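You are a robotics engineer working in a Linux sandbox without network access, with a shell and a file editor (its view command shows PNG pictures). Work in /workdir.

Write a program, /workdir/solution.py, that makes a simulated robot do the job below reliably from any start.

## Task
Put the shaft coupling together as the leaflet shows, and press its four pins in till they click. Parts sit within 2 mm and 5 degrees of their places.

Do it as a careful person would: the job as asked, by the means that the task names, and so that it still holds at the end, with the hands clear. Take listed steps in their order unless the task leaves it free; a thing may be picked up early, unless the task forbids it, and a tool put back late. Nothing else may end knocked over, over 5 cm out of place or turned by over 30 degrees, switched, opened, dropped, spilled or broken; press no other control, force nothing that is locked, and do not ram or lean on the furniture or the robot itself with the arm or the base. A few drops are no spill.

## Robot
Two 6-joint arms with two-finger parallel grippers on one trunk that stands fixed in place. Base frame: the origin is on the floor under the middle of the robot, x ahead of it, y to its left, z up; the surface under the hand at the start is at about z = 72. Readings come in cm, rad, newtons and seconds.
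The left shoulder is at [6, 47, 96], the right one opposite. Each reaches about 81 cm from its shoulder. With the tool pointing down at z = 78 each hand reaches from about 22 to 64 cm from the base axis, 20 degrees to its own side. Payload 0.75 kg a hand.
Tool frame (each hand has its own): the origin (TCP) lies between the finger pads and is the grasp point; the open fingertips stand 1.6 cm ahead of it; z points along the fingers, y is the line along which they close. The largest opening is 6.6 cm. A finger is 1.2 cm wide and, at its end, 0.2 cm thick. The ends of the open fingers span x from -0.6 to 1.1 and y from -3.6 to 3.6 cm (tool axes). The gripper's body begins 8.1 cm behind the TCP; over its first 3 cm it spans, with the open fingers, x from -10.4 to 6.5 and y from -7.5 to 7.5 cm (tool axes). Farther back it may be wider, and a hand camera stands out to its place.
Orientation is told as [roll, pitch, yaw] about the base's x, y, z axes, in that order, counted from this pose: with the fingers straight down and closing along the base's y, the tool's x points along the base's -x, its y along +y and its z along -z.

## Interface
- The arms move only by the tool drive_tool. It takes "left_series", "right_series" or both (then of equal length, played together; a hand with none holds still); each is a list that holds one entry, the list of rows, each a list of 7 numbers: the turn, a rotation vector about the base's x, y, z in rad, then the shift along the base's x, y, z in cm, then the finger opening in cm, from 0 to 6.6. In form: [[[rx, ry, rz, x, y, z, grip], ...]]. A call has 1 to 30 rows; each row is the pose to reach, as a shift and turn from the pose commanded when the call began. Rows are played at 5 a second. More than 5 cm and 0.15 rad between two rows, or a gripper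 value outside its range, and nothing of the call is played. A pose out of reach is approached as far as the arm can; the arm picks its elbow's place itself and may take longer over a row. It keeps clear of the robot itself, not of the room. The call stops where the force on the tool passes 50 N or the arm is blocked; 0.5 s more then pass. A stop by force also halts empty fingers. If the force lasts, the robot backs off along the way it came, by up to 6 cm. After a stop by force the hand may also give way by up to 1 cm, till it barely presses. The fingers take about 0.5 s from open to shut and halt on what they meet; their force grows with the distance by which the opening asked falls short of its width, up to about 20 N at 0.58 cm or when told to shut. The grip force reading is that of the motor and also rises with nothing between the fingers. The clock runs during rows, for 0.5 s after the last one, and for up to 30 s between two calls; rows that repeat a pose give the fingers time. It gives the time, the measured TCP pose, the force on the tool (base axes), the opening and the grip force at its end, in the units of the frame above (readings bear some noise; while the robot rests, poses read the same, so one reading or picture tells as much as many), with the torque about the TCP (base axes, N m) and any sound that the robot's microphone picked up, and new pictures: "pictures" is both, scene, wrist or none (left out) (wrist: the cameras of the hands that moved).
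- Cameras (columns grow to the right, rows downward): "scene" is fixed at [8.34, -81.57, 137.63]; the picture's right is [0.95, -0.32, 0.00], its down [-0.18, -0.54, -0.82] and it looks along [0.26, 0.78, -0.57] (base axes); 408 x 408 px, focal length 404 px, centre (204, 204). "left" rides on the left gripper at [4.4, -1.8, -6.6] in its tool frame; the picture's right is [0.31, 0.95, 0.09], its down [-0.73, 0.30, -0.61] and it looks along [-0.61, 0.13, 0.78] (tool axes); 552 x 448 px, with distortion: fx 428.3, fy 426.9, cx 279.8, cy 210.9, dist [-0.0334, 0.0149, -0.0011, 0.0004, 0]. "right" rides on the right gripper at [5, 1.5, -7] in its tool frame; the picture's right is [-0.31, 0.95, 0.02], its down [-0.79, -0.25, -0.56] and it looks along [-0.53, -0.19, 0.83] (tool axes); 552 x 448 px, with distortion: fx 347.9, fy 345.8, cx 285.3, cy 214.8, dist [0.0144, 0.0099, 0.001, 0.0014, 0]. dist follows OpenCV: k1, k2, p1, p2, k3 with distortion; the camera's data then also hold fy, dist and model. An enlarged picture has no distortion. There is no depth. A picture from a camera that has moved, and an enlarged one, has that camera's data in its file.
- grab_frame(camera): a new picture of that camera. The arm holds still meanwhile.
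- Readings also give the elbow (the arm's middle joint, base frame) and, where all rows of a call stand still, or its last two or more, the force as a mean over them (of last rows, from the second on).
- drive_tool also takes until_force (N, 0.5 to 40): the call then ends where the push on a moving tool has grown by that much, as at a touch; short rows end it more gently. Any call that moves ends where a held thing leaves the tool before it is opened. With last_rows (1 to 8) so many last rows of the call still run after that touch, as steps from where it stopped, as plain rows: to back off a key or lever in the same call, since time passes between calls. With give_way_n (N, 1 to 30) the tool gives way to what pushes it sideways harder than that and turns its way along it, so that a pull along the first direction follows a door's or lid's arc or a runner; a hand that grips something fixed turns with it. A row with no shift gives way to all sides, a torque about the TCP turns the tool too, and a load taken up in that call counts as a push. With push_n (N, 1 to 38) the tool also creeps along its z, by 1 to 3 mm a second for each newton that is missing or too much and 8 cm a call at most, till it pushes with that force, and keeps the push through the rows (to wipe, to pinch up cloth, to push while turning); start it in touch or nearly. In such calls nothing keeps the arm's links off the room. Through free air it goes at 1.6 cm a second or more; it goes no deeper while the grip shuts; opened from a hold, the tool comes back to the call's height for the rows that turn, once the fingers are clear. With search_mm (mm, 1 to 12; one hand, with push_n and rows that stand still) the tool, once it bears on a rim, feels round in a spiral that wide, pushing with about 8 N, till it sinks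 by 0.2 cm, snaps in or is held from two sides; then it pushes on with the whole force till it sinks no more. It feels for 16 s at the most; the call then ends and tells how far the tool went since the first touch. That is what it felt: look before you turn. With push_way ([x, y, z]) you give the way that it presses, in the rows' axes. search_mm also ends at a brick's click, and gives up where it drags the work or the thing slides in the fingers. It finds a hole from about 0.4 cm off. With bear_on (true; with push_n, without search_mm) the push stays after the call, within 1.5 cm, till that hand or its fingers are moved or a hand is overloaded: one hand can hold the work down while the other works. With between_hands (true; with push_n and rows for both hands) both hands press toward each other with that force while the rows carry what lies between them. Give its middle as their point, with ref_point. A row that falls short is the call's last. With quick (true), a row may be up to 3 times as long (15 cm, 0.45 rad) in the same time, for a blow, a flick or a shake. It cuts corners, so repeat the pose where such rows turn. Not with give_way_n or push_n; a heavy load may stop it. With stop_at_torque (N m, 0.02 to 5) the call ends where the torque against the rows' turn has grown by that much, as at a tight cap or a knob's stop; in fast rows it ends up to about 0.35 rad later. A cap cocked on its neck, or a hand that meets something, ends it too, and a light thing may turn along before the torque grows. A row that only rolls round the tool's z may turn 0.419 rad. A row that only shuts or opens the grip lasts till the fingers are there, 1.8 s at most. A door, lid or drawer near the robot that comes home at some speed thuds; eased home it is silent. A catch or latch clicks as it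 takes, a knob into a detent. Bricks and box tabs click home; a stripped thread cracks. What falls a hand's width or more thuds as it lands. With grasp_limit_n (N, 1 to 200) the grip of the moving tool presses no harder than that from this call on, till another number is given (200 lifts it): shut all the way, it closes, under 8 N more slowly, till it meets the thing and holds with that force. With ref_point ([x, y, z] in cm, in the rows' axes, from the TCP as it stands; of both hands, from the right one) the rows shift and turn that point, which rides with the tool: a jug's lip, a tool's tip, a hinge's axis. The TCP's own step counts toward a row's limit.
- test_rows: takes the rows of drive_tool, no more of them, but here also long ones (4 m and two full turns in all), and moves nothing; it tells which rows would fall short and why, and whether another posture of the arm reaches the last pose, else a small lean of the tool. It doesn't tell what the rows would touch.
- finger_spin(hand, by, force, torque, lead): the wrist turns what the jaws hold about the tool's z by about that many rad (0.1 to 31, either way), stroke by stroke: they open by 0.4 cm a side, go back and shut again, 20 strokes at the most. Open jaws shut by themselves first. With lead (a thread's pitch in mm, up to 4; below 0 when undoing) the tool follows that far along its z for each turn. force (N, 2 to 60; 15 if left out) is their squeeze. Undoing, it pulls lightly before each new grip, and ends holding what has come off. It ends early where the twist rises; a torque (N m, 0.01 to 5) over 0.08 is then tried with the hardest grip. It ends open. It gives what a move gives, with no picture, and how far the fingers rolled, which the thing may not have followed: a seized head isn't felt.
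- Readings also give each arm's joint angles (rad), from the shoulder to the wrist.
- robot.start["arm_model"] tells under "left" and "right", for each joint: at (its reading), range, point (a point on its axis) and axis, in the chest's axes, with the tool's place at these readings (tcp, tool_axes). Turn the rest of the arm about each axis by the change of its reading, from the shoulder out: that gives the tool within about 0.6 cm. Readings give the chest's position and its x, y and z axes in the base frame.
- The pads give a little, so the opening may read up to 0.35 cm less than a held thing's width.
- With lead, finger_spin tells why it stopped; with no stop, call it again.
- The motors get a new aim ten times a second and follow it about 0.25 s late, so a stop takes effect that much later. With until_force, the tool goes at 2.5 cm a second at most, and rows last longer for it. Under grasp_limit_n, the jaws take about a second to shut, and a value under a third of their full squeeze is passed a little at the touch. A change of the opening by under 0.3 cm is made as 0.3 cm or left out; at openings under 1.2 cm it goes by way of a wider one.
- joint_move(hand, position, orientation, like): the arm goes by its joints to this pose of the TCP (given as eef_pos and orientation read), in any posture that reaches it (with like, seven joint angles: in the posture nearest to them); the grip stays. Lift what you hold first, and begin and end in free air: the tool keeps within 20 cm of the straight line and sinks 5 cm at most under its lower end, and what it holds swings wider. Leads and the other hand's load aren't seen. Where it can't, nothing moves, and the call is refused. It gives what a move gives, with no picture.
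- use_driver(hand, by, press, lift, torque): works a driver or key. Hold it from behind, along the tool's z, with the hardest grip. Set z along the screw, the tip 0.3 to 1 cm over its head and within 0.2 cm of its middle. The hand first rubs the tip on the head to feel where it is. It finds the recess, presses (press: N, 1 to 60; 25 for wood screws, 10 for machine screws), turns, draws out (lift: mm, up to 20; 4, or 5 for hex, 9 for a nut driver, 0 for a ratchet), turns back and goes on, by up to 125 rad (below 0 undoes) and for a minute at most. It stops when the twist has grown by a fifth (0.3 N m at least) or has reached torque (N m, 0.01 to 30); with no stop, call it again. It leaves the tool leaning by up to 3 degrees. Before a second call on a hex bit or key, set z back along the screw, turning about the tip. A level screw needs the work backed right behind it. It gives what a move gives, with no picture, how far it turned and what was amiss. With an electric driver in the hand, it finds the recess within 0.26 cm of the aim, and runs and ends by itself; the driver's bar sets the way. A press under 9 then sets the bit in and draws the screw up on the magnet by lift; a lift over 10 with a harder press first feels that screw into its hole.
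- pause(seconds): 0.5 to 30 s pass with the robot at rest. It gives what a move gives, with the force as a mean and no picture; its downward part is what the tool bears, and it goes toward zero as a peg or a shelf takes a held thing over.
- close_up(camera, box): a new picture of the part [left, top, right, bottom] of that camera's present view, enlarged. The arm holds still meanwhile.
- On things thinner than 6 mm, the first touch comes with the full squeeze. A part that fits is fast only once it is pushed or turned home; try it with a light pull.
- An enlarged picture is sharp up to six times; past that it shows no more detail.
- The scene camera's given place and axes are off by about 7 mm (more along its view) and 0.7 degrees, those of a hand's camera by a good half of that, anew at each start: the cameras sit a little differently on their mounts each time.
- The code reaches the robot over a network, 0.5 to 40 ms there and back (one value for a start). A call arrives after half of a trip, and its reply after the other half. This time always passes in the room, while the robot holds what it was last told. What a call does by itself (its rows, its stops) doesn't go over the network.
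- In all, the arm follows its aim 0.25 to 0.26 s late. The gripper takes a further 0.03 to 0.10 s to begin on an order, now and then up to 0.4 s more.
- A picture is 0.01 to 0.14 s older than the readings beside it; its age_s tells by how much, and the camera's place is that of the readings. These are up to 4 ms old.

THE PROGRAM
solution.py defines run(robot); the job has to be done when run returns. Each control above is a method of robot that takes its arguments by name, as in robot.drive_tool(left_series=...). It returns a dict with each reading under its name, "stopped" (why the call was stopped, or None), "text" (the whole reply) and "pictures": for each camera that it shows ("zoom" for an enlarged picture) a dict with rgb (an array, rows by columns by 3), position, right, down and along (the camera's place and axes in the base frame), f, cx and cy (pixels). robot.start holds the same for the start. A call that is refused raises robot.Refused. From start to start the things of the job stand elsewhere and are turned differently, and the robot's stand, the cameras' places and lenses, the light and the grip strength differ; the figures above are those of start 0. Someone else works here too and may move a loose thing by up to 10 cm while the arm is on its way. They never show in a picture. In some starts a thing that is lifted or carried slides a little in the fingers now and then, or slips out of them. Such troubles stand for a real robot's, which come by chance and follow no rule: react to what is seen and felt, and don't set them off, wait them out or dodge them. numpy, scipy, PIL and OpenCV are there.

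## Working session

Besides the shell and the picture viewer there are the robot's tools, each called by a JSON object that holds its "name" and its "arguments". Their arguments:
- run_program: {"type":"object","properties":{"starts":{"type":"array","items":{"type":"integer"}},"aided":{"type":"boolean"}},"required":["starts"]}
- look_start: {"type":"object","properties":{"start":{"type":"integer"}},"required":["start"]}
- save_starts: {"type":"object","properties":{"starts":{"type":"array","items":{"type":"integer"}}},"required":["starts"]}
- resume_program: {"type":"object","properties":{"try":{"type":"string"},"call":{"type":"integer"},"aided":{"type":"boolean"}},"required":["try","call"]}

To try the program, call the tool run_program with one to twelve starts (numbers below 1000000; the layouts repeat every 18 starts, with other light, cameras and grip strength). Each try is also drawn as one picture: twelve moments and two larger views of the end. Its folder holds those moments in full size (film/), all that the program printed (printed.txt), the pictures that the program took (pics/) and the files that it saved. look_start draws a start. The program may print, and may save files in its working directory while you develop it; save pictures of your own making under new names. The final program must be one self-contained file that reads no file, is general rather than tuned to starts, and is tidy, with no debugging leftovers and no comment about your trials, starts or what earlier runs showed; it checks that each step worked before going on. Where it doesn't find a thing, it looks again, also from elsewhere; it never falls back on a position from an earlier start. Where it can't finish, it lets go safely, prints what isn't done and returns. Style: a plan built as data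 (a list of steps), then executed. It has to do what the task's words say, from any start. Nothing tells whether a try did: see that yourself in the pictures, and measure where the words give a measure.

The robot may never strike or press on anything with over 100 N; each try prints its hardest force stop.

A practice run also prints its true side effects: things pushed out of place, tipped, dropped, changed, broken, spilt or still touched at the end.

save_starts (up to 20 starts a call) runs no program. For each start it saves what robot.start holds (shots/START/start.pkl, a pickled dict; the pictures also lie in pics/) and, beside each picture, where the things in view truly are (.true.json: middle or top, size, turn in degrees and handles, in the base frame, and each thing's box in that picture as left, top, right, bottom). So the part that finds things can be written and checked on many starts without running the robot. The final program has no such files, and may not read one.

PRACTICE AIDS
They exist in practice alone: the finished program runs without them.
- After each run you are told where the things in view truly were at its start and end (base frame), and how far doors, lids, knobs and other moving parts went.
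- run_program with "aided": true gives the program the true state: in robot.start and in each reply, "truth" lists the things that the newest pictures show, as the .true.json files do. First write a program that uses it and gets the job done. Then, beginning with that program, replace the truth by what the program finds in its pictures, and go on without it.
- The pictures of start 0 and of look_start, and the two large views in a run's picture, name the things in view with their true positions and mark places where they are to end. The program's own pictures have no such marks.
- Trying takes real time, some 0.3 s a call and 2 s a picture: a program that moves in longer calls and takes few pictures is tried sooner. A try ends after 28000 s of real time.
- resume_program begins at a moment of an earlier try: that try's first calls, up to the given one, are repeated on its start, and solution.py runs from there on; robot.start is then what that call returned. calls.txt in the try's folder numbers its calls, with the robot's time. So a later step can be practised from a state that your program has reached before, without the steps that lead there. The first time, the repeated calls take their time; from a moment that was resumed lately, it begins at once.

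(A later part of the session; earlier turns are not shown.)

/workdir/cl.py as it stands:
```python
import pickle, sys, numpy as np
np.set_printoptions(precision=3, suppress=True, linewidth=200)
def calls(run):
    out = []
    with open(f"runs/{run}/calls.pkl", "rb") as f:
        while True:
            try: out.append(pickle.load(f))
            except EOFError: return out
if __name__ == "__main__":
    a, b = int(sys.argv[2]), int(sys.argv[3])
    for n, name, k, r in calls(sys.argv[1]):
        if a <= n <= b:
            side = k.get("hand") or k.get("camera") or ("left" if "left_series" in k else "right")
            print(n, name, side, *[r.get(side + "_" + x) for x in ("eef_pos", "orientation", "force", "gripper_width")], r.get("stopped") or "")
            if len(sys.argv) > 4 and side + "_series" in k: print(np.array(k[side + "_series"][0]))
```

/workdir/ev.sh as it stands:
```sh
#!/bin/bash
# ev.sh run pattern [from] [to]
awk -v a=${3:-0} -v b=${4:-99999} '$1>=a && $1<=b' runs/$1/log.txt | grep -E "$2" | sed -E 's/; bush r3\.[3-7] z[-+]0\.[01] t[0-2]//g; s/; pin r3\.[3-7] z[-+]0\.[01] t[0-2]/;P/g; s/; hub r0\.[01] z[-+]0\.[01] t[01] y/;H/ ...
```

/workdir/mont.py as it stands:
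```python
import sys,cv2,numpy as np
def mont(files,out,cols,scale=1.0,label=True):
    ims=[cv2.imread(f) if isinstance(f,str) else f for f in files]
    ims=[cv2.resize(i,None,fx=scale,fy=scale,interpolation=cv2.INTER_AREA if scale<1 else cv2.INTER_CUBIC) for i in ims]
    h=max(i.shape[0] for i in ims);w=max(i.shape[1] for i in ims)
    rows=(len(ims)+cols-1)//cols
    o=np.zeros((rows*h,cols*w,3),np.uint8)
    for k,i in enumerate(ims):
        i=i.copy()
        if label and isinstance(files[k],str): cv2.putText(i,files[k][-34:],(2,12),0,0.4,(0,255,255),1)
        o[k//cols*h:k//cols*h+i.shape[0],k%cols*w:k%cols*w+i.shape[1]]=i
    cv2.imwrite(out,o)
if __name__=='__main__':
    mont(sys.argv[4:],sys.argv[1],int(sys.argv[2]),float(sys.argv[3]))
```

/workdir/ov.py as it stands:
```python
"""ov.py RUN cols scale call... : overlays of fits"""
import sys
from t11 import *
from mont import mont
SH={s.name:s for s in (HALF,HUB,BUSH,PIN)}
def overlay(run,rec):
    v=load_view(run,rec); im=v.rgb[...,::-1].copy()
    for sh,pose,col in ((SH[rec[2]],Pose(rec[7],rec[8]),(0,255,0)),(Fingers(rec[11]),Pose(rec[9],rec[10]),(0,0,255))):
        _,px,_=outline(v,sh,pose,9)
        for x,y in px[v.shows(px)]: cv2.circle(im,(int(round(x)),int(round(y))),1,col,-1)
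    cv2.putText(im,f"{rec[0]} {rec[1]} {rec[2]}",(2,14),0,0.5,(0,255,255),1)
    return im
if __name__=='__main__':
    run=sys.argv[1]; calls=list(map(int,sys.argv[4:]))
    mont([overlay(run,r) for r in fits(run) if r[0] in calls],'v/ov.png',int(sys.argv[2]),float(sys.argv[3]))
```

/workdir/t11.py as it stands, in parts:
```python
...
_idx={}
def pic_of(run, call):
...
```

```bash
cd /workdir && export OMP_NUM_THREADS=1 && python3 ov.py 051_start142 3 0.8 670 675 680 688 697 716; python3 - <<'E'
from cl import calls
for n,name,k,r in calls("051_start142"):
    if n in (537,538,539,540,541,545,670,716,841,1300):
        print(n,name,r.get('right_eef_pos'),r.get('right_gripper_width'),[(x["centre"],x["tilt"],x["yaw"]) for x in (r.get("truth") or []) if x["name"]=="coupling pin" and x["centre"][1]<-10])
E
```

```text
537 drive_tool [29.78, -32.06, 77.16] 1.44 [([27.3, -27.8, 74.6], 0, 11.0), ([29.7, -32.5, 74.7], 1, 103.0), ([36.2, -28.1, 74.6], 0, 142.0)]
538 test_rows None None [([27.3, -27.8, 74.6], 0, 11.0), ([29.7, -32.5, 74.7], 1, 103.0), ([36.2, -28.1, 74.6], 0, 142.0)]
539 test_rows None None [([27.3, -27.8, 74.6], 0, 11.0), ([29.7, -32.5, 74.7], 1, 103.0), ([36.2, -28.1, 74.6], 0, 142.0)]
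540 drive_tool [29.91, -32.0, 87.09] 0.07 [([27.3, -27.8, 74.6], 0, 11.0), ([31.1, -34.1, 73.4], 84, 64.0), ([36.2, -28.1, 74.6], 0, 142.0)]
541 test_rows None None [([27.3, -27.8, 74.6], 0, 11.0), ([31.1, -34.1, 73.4], 84, 64.0), ([36.2, -28.1, 74.6], 0, 142.0)]
545 close_up None None [([27.3, -27.8, 74.6], 0, 11.0), ([31.1, -34.1, 73.4], 84, 64.0), ([36.2, -28.1, 74.6], 0, 142.0)]
670 close_up None None [([31.1, -34.1, 73.4], 84, 64.0)]
716 close_up None None [([31.1, -34.1, 73.4], 84, 64.0)]
841 drive_tool [30.8, -33.48, 75.95] 2.0 [([31.1, -34.1, 73.4], 84, 64.0)]
1300 close_up None None [([31.1, -34.1, 73.4], 84, 64.0)]
```

View /workdir/v/ov.png

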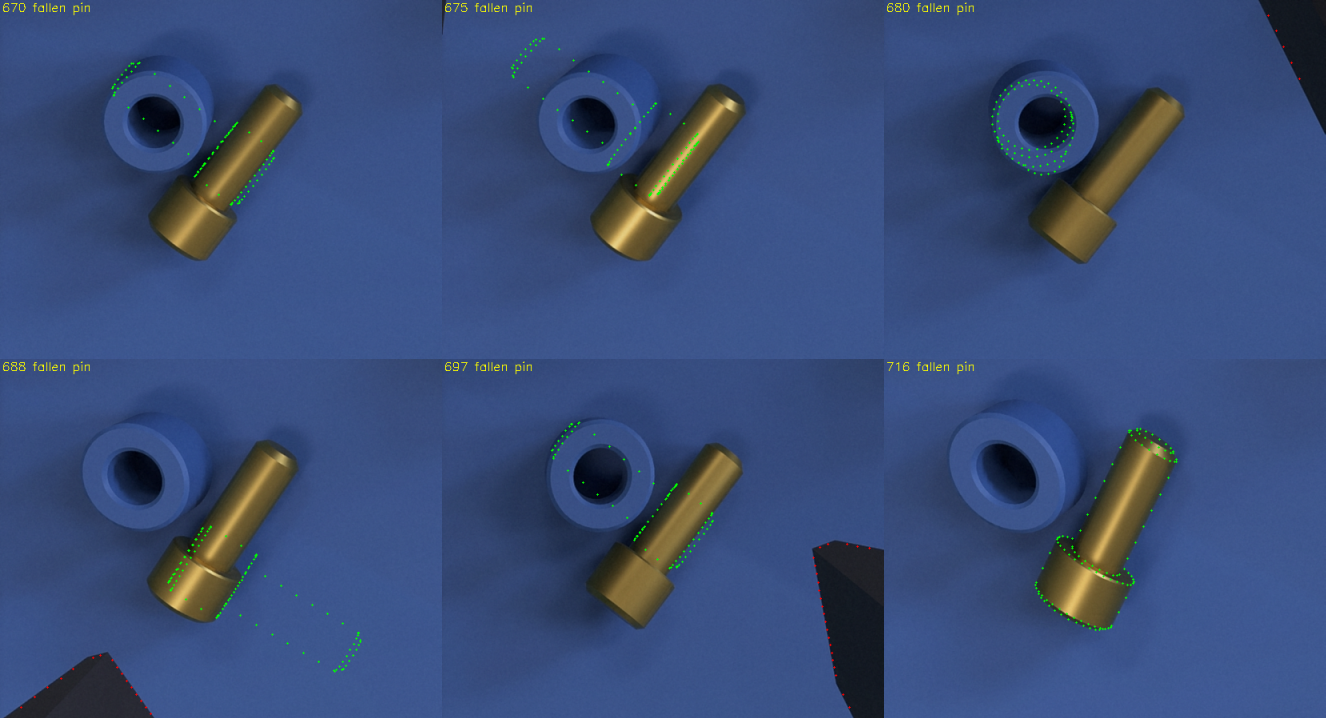

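```bash
cd /workdir && python3 cl.py 051_start142 832 843; ./ev.sh 051_start142 "work in|SETBACK|stance" 820 | cut -c1-110; python3 ov.py 051_start142 3 0.8 826 831 880 882
```

```text
832 joint_move right [30.98, -33.77, 76.47] [0.026, -0.143, -0.962] [-3.2, -1.1, 0.7] 6.55 
833 close_up right None None None None 
834 drive_tool right [31.17, -33.66, 76.43] [0.037, -0.141, -0.97] [-1.7, -0.3, 1.2] 1.96 
835 joint_move right [30.77, -33.55, 75.98] [0.033, -0.141, -0.965] [1.9, 0.5, 3.1] 1.96 
836 joint_move right [30.82, -33.54, 75.95] [0.031, -0.147, -0.965] [-6.5, -5.0, 20.5] 2.04 
837 joint_move right [30.84, -33.5, 75.93] [0.031, -0.148, -0.965] [-4.6, -2.1, 23.4] 2.07 
838 joint_move right [30.83, -33.5, 75.93] [0.037, -0.147, -0.962] [-5.6, 0.2, 32.0] 2.07 
839 joint_move right [30.85, -33.5, 75.93] [0.035, -0.146, -0.962] [-11.1, -4.2, 31.6] 2.07 
840 joint_move right [30.85, -33.5, 75.93] [0.035, -0.148, -0.962] [-8.3, -4.0, 32.3] 2.07 
841 drive_tool right [30.8, -33.48, 75.95] [0.031, -0.154, -0.962] [-2.9, -0.3, 7.7] 2.0 stopped in row 5 (right hand): the force on the tool passed its limit at 53 N (the readings are from after the stop); the commanded pose is now the measured one
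842 drive_tool right [31.12, -33.14, 83.58] [0.049, -0.148, -0.962] [-1.1, -0.2, -2.8] 1.96 
843 drive_tool right [31.3, -33.22, 83.64] [0.051, -0.166, -0.508] [2.2, 2.3, -1.1] 1.96 
827 stance [-54.87 -85.73 8.59 81.66]
841 SETBACK stopped in row 5 (right hand): the force on the tool passed its limit at 53 N (the readings are fr
1079 stance [-54.68 -85.62 8.59 82.06]
1093 SETBACK stopped in row 6 (right hand): the force on the tool passed its limit at 51 N (the readings are f
1333 stance [-54.71 -85.61 8.59 82.07]
1351 SETBACK stopped in row 7 (right hand): the force on the tool passed its limit at 51 N (the readings are f
1460 stance [-54.8 -85.65 8.59 81.76]
1477 SETBACK stopped in row 4 (right hand): the force on the tool passed its limit at 55 N (the readings are f
1589 stance [-54.61 -85.52 8.59 82.17]
1602 SETBACK stopped in row 6 (right hand): the force on the tool passed its limit at 52 N (the readings are f
```

```bash
cd /workdir && ./ev.sh 051_start144 "=====|SETBACK|took|solid|stance|given|inserted|released|filled" 60 1000 | cut -c1-150 | head -90
```

```text
63 solid False
74 solid False
78 solid False
82 solid False
87 ===== bring the half within reach of both hands
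87 ===== set bush 1 into the half
91 filled [] T 32.0,-3.0/-50/0
98 solid True
104 stance [47.25 0. 0. 0.]
111 took bush 1.85 [0.18 0. 2.73] [0. -0. -1.]
135 inserted -0.61 T 32.0,-2.9/-50/0; bush r3.5 z+0.9 t1
138 released T 32.0,-2.9/-50/0; bush r3.5 z+0.9 t1
138 ===== set bush 2 into the half
144 filled [1] T 32.0,-2.9/-50/0; bush r3.5 z+0.9 t1
151 solid False
155 solid False
162 solid False
166 solid False
170 solid False
177 solid False
184 solid False
188 solid False
192 solid False
200 solid False
204 solid False
208 solid False
212 solid False
219 solid False
223 solid False
227 solid False
231 solid False
236 solid False
243 solid False
247 solid False
254 solid False
258 solid False
262 solid False
267 solid False
271 solid False
275 solid False
282 solid False
286 solid False
290 solid False
294 solid False
301 solid True
409 stance [115.22 57.3 34.38 0.]
420 took bush 1.85 [0.83 0. 2.54] [-0.56 0. -0.83]
427 SETBACK the half is not where it was T 32.0,-2.9/-50/0; bush r3.4 z+6.4 t1; bush r3.5 z+0.9 t1
427 ===== set bush 2 into the half
442 filled [1] T 32.0,-2.9/-50/0; bush r3.5 z+0.9 t1
449 solid False
453 solid False
457 solid False
464 solid False
468 solid False
472 solid False
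479 solid False
483 solid False
487 solid False
495 solid True
603 stance [115.26 57.3 34.38 0.]
613 took bush 1.85 [0.89 0. 2.52] [-0.56 -0. -0.83]
636 SETBACK the hand does not get to its place T 31.9,-2.8/-50/0; bush r3.8 z+1.8 t1; bush r3.4 z+0.9 t1
636 ===== set bush 2 into the half
651 filled [1] T 31.9,-2.8/-50/0; bush r3.4 z+0.9 t1
658 solid False
662 solid True
668 stance [31.16 0. 0. 0.]
675 took bush 1.85 [0.22 0. 2.75] [0. 0. -1.]
698 inserted -0.59 T 31.9,-2.8/-50/0; bush r3.4 z+0.9 t1; bush r3.6 z+0.9 t1
701 released T 31.9,-2.8/-50/0; bush r3.4 z+0.9 t1; bush r3.5 z+0.9 t2
701 ===== set bush 3 into the half
707 filled [0 1] T 31.9,-2.8/-50/0; bush r3.4 z+0.9 t1; bush r3.5 z+0.9 t2
714 solid False
724 solid False
731 solid False
735 solid True
843 stance [115.33 57.3 36.67 0.]
853 took bush 1.91 [0.96 -0. 2.53] [-0.6 -0. -0.8]
862 SETBACK the half is not where it was T 31.9,-2.8/-50/0; bush r3.4 z+0.9 t1; bush r3.5 z+0.9 t2
862 ===== set bush 3 into the half
877 filled [0 1] T 31.9,-2.8/-50/0; bush r3.4 z+0.9 t1; bush r3.5 z+0.9 t2
884 solid True
890 stance [39.97 0. 0. 0.]
897 took bush 1.88 [0.35 -0. 2.75] [-0.01 -0. -1.]
919 inserted -0.61 T 32.0,-2.8/-51/0; bush r3.5 z+0.9 t1; bush r3.5 z+0.9 t1; bush r3.5 z+0.9 t2
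922 released T 32.0,-2.8/-50/0; bush r3.5 z+0.9 t1; bush r3.4 z+0.9 t1; bush r3.5 z+0.9 t2
922 ===== set bush 4 into the half
928 filled [0 1 2] T 32.0,-2.8/-50/0; bush r3.5 z+0.9 t1; bush r3.4 z+0.9 t1; bush r3.5 z+0.9 t2
941 solid False
```

```bash
cd /workdir && ./ev.sh 051_start144 "spot|solid" 144 172; ./ev.sh 051_start144 "room" 302 312 | cut -c1-250; grep room runs/051_start144/log.txt | head -2 | cut -c1-500; for r in runs/051_*; do echo $r $(grep -c "solid False" $r/log.txt) $(grep -c "solid True" $r/log.txt); done; python3 ov.py 051_start144 3 0.8 149 151 153 155 299 301
```

```text
144 spot half 0.76 [31.89 -2.76 72.32] off [0.49 -0.09 -0.02] lean [0.21 0.06]
149 spot bush 0.87 [28.46 -32.52 72.92] off [-0. 0.01 0.29] lean [-0.66 1.62]
151 spot bush 0.12 [27.57 -33.55 73.96] off [-0.16 -0.73 1.09] lean [2.65 5.38]
151 solid False
153 spot bush 0.87 [28.03 -28.05 73.03] off [-0.07 -0.09 0.4] lean [-0.62 1.57]
155 spot bush 0.13 [27.52 -27.9 70.61] off [0.2 0.43 -2.32] lean [-0.87 1.23]
155 solid False
160 spot bush 0.86 [27.44 -28.17 73.01] off [-0.02 0.05 0.37] lean [-0.51 1.01]
162 spot bush 0.32 [28.87 -28.3 71.67] off [1.89 0.1 -1.33] lean [3.05 4.38]
162 solid False
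164 spot bush 0.87 [27.81 -32.72 72.99] off [-0.02 0.06 0.36] lean [-0.45 1.05]
166 spot bush 0.28 [29.01 -32.44 72.23] off [1.67 0.49 -0.78] lean [-8.8 -0.66]
166 solid False
168 spot bush 0.84 [24.88 -17.11 73.13] off [-0.08 0.07 0.5] lean [-0.73 1.06]
170 spot bush 0.10 [24.16 -17.25 73.33] off [-0.24 0.19 0.28] lean [-1.53 -4.42]
170 solid False
308 room [24.34 -17.75 75.45] right hand would fall short: row 2 (row 2: the arm would meet the robot's body; short by 4.2 cm and 0.0 rad; no clear posture reac
309 room [24.29 -17.73 75.45] right hand would fall short: row 2 (row 2: the arm would meet the robot's body; short by 4.3 cm and 0.0 rad; no clear posture reac
310 room [24.37 -17.78 75.45] right hand would fall short: row 2 (row 2: the arm would meet the robot's body; short by 3.4 cm and 0.0 rad; no clear posture reac
311 room [24.24 -17.71 75.45] right hand would fall short: row 2 (row 2: the arm would meet the robot's body; short by 4.6 cm and 0.0 rad; no clear posture reac
312 room [24.41 -17.82 75.45] right hand would fall short: row 2 (row 2: the arm would meet the robot's body; short by 1.0 cm and 0.0 rad; no clear posture reac
308 room [ 24.34 -17.75  75.45] right hand would fall short: row 2 (row 2: the arm would meet the robot's body; short by 4.2 cm and 0.0 rad; no clear posture reaches the last pose from here; it does with the tool turned by [-0.052, 0.262, 0.017] rad about the base axes)
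309 room [ 24.29 -17.73  75.45] right hand would fall short: row 2 (row 2: the arm would meet the robot's body; short by 4.3 cm and 0.0 rad; no clear posture reaches the last pose from here; it does with the tool turned by [-0.105, 0.244, 0.017] rad about the base axes)
runs/051_start140 0 15
runs/051_start141 0 13
runs/051_start142 42 25
runs/051_start143 0 14
runs/051_start144 56 14
runs/051_start145 0 15
runs/051_start146 0 13
runs/051_start147 1 14
runs/051_start148 2 15
```

View /workdir/v/ov.png

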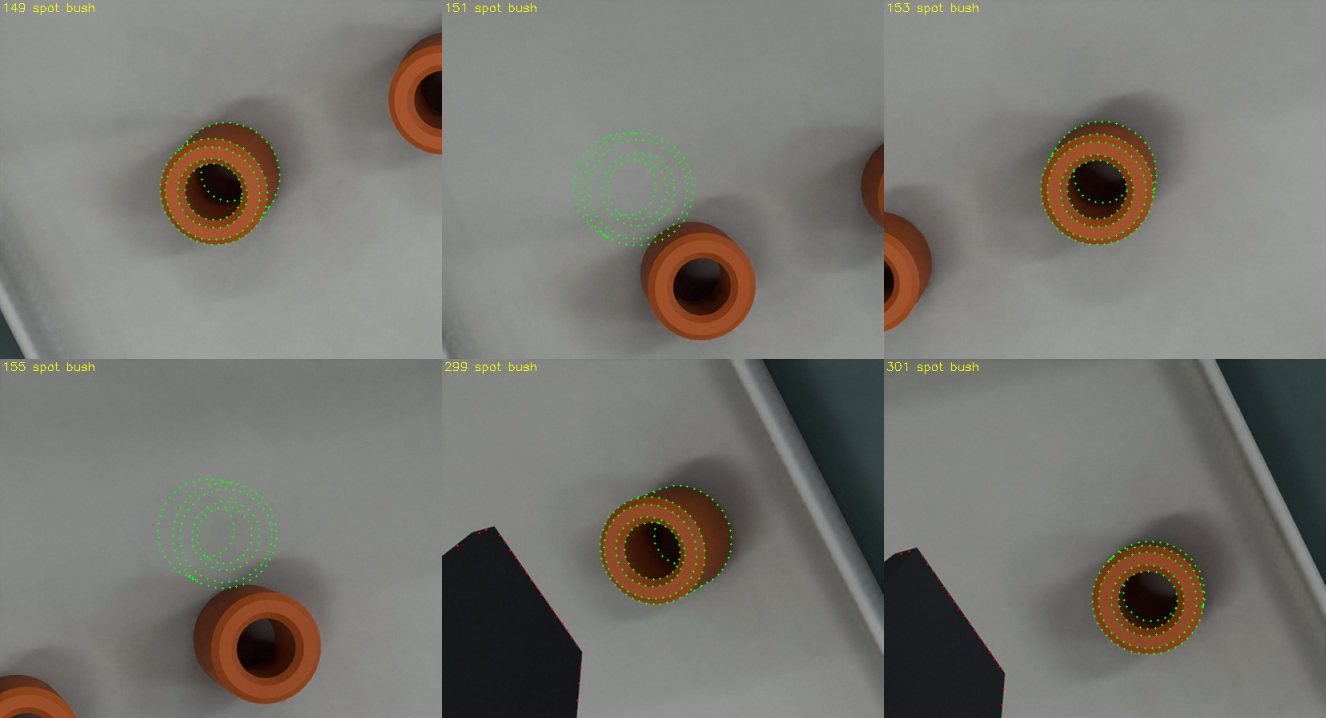

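```bash
cd /workdir && grep -B1 "solid" runs/051_start142/log.txt | grep "spot pin" | awk '$5>55 || $6>55' | sed -E 's/  +/ /g' | cut -c1-110 | head -14; python3 ov.py 051_start142 3 0.8 698 700 702 880 882 704; python3 - <<'E'
from t11 import *
from mont import mont
a=cv2.imread('v/ov.png'); 
ims=[cv2.imread(pic_of('051_start142',n)) for n in sorted(k for k in (pic_of('051_start142',698) and __import__('t11')._idx['051_start142']) if 690<=k<=697)[:1]]
b=cv2.imread('runs/051_start142/pics/000_scene.png') if os.path.exists('runs/051_start142/pics/000_scene.png') else ims[0]
row=np.zeros((448,a.shape[1],3),np.uint8); row[:,:552]=ims[0]; row[:b.shape[0],560:560+b.shape[1]]=b
cv2.imwrite('v/ov.png',np.vstack([a,row]))
E
```

```text
46 spot pin 0.82 [ 26.7 -27.47 72.53] off [ 0.22 -0.17 0.31] lean [ 0.39 -0.29]
56 spot pin 0.83 [ 36.17 -28.29 72.33] off [ 0.11 -0.4 -0.04] lean [ 0.45 -0.36]
64 spot pin 0.81 [ 36.98 -36.41 72.31] off [-0.03 0.35 -0.08] lean [-0.39 0.28]
475 spot pin 0.81 [ 36.97 -36.44 72.29] off [-0.07 0.34 -0.11] lean [-0.44 0.27]
523 spot pin 0.81 [ 29.91 -32.01 72.34] off [-0.06 0.36 -0.01] lean [-0.37 0.48]
553 spot pin 0.83 [ 36.22 -27.9 72.27] off [-0.18 0.32 0.03] lean [-0.36 0.22]
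602 spot pin 0.85 [ 27.2 -29.25 71.82] off [-0.06 -0.58 -0.5 ] lean [ 3.43 -1.02]
700 spot pin 0.64 [ 62.31 -46.47 70.78] off [ 0.92 -2.45 -1. ] lean [30.47 41.16]
704 spot pin 0.58 [ 63.02 -52.7 70.7 ] off [ 1.08 -2.98 -1.25] lean [35.86 39.04]
718 spot pin 0.64 [ 29.79 -33.13 72.98] off [-0.04 -0.54 0.09] lean [-66.51 -46.87]
758 spot pin 0.37 [ 61.05 -44.95 72.15] off [-1.94 -0.5 1.25] lean [23.53 54.84]
775 spot pin 0.63 [ 62.07 -46.19 71.14] off [ 0.88 -2.25 -0.76] lean [30.2 40.99]
779 spot pin 0.62 [ 63.07 -52.61 70.73] off [ 1.06 -2.91 -1.15] lean [35.22 40.64]
804 spot pin 0.69 [ 62.27 -45.92 70.68] off [ 1.06 -2.13 -1.21] lean [27.48 38.78]
```

View /workdir/v/ov.png

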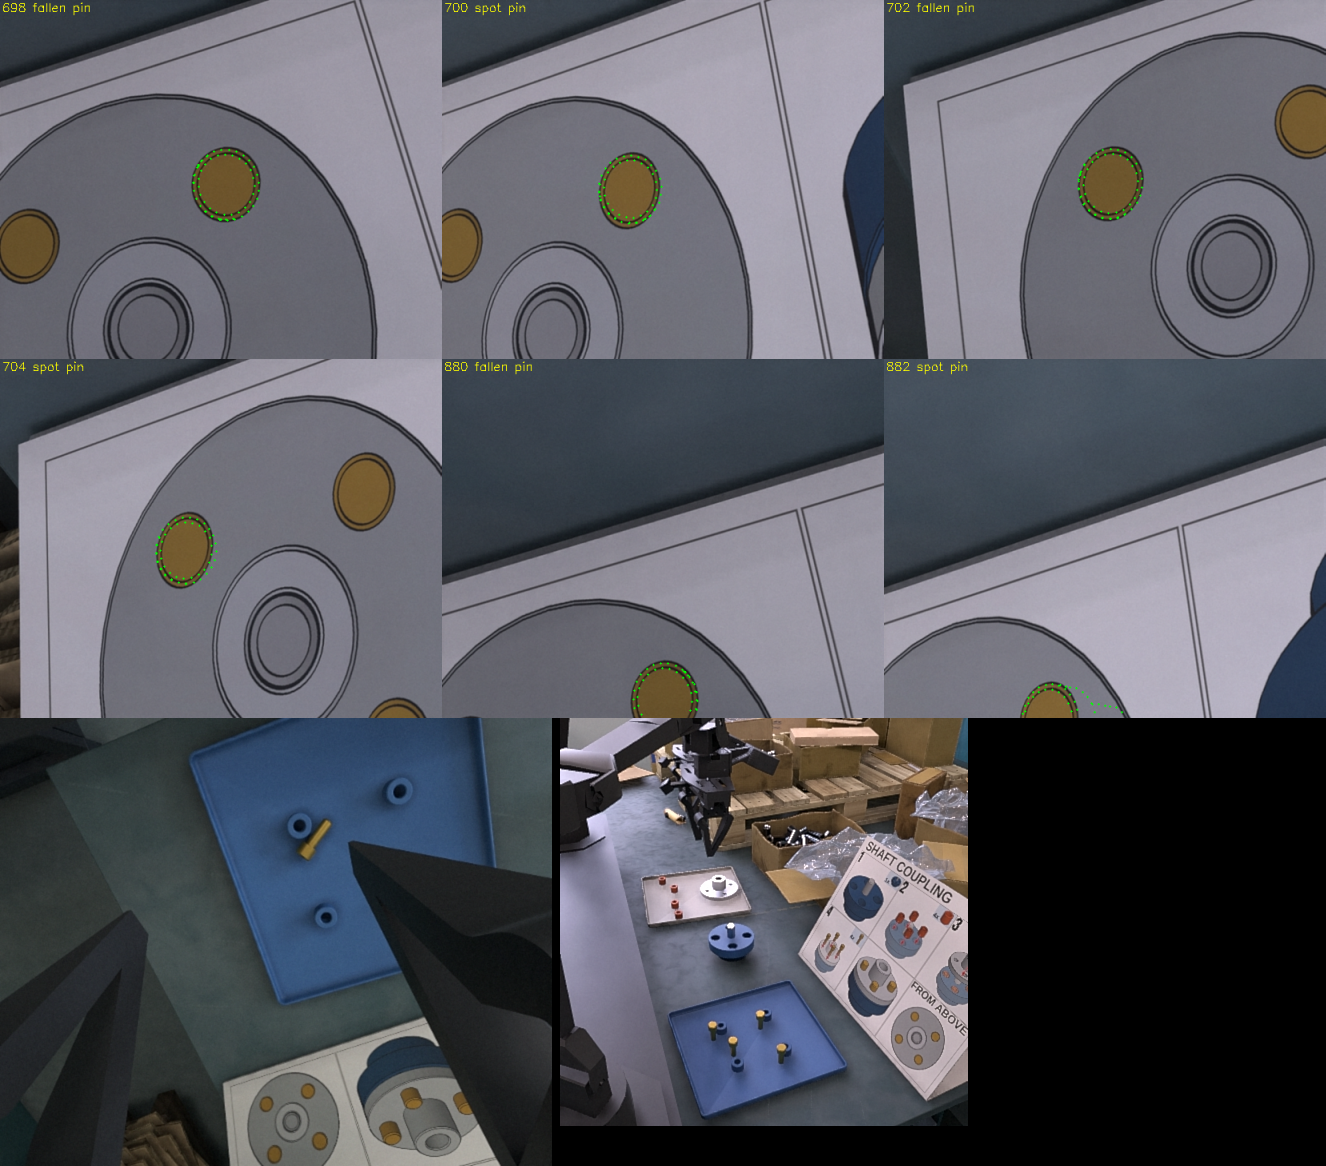

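```bash
cd /workdir && ./ev.sh 051_start144 "spot|room|settle|load" 420 427 | cut -c1-130; python3 cl.py 051_start144 424 425;  ./ev.sh 051_start144 "spot|settle|load" 614 636 | cut -c1-130| head -8; echo; ./ev.sh 051_start146 "press|SETBACK" | grep -B7 -A3 SETBACK | cut -c1-110; echo; ./ev.sh 051_start148 "took|SETBACK|load|stance|solid" 0 420 | grep -B3 -A4 SETBACK | cut -c1-130;  ./ev.sh 051_start145 "spot|SETBACK|stance" 0 420 | grep -B4 -A1 SETBACK | cut -c1-130
```

```text
426 spot half 0.19 [31.24 -1.79 73.37] off [-0.63 0.92 1.04] lean [-3.06 0.27]
427 spot half 0.20 [31.32 -1.79 73.45] off [-0.55 0.92 1.12] lean [-2.39 0.57]
424 drive_tool right [28.67, -6.31, 85.18] [0.112, -0.581, 0.513] [-1.5, -3.9, 1.7] 1.85 
425 joint_move right [28.62, -6.29, 84.14] [0.112, -0.585, 0.513] [0.7, 0.7, 1.8] 1.85 
619 spot half 0.12 [32.31 -1.29 70.94] off [0.55 1.43 -1.25] lean [-1.87 1.75]
620 spot half 0.70 [32.32 -4.21 72.02] off [0.57 -1.49 -0.18] lean [0.71 -0.59]
624 load bush 0.87 [0.72 0. 2.62] [-0.56 -0. -0.83] 1.85
625 spot half 0.78 [32.67 -3.3 72.17] off [0.23 0.77 0.09] lean [-0.57 0.74]
630 settle 3 [0.22 0.04 0.15] spare 19.70 [-3.6 -1.09 -1.23 -10.22 -4.15 4.49]
631 settle 4 [0.22 0.05 0.16] spare 19.70 [-4.48 -1.63 -0.46 -7.08 -6.61 0.76]
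632 settle 5 [0.21 -0.08 0.11] spare 19.70 [-4.2 -1.38 -3.13 15.01 3.79 -15.98]
633 settle 6 [0.27 -0.07 0.1] spare 19.70 [-2.36 -0.17 -1.26 -24.55 3.05 29.64]

358 press 11.00 [0.04 0.15 0.74] F [0.60 0.30 8.30] T 33.0,-2.6/173/0; bush r3.5 z+0.5 t0; bush r3.6 z+0.4 t0
359 press 11.00 [0.03 0.14 0.61] F [0.60 -1.00 11.00] T 33.0,-2.6/173/0; bush r3.5 z+0.5 t0; bush r3.6 z+0.3 t
360 press 15.00 [0.04 0.1 0.34] F [3.30 3.90 11.00] T 33.0,-2.6/173/0; bush r3.5 z+0.5 t0
361 press 15.00 [0.02 0.03 0.04] F [0.80 0.10 14.20] T 33.0,-2.6/173/0; bush r3.5 z+0.5 t0; bush r3.6 z-0.2 t0
362 press 15.00 [0.05 0.02 0.04] F [0.10 -1.20 17.50] T 33.0,-2.6/173/0; bush r3.5 z+0.5 t0; bush r3.6 z-0.2 t
363 press 17.50 [0.03 0.01 0.01] F [0.30 -1.90 23.10] T 33.0,-2.6/173/0; bush r3.5 z+0.5 t0; bush r3.6 z-0.2 t
364 press 20.00 [0.03 -0. 0.01] F [-1.90 -3.80 22.70] T 33.0,-2.6/173/0; bush r3.5 z+0.5 t0; bush r3.6 z-0.2 t
365 SETBACK stopped in row 3 (right hand): the force on the tool passed its limit at 50 N (the readings are fr
365 ===== press the bushes home
386 press 3.00 [-0.03 -0.01 0.43] F [-0.80 -2.40 1.70] T 33.0,-2.6/173/0; bush r3.5 z+0.5 t0
387 press 3.00 [-0.03 0.08 0.33] F [-1.60 -2.90 5.10] T 33.0,-2.6/173/0; bush r3.5 z+0.5 t0

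88 solid True
94 stance [22. 0. 0. 0.]
101 took bush 1.42 [0.18 0. 2.72] [0. 0. -1.]
101 SETBACK the bush is not in the fingers T 35.4,-1.1/-73/0
117 solid True
123 stance [22.01 0. 0. 0.]
130 took bush 1.63 [0.28 -0. 2.78] [-0. -0. -1.]
140 load bush 0.82 [0.45 0.01 2.68] [-0.02 0. -1.] 1.63
--
275 solid True
281 stance [43. 0. 0. 0.]
288 took bush 1.34 [0.17 0. 2.78] [0. 0. -1.]
288 SETBACK the bush is not in the fingers T 35.3,-1.2/-73/0; bush r3.6 z+0.7 t2; bush r3.5 z+0.4 t1; bush r3.5 z+0.5 t0
304 solid True
310 stance [42.98 0. 0. 0.]
317 took bush 1.49 [0.21 0. 2.77] [0. 0. -1.]
327 load bush 0.80 [0.1 0. 2.41] [0.01 0.01 -1.] 1.49
201 spot bush 0.84 [35.62 -16.65 73.38] off [-0.11 0.48 0.03] lean [-0.62 0.15]
202 stance [45.58 0. 0. 0.]
205 spot bush 0.08 [35.72 -16.49 73.68] off [0.14 0.3 0.33] lean [3.84 2.67]
206 spot bush 0.16 [38.52 -17.74 73.74] off [2.94 -0.95 0.39] lean [-4.3 1.04]
206 SETBACK the bush is not where it was T 36.0,0.7/146/0; bush r3.5 z+0.5 t1; bush r3.5 z+0.4 t1
211 spot half 0.76 [36.11 0.6 72.94] off [-0.12 0.01 -0.04] lean [0.04 -0.59]
```

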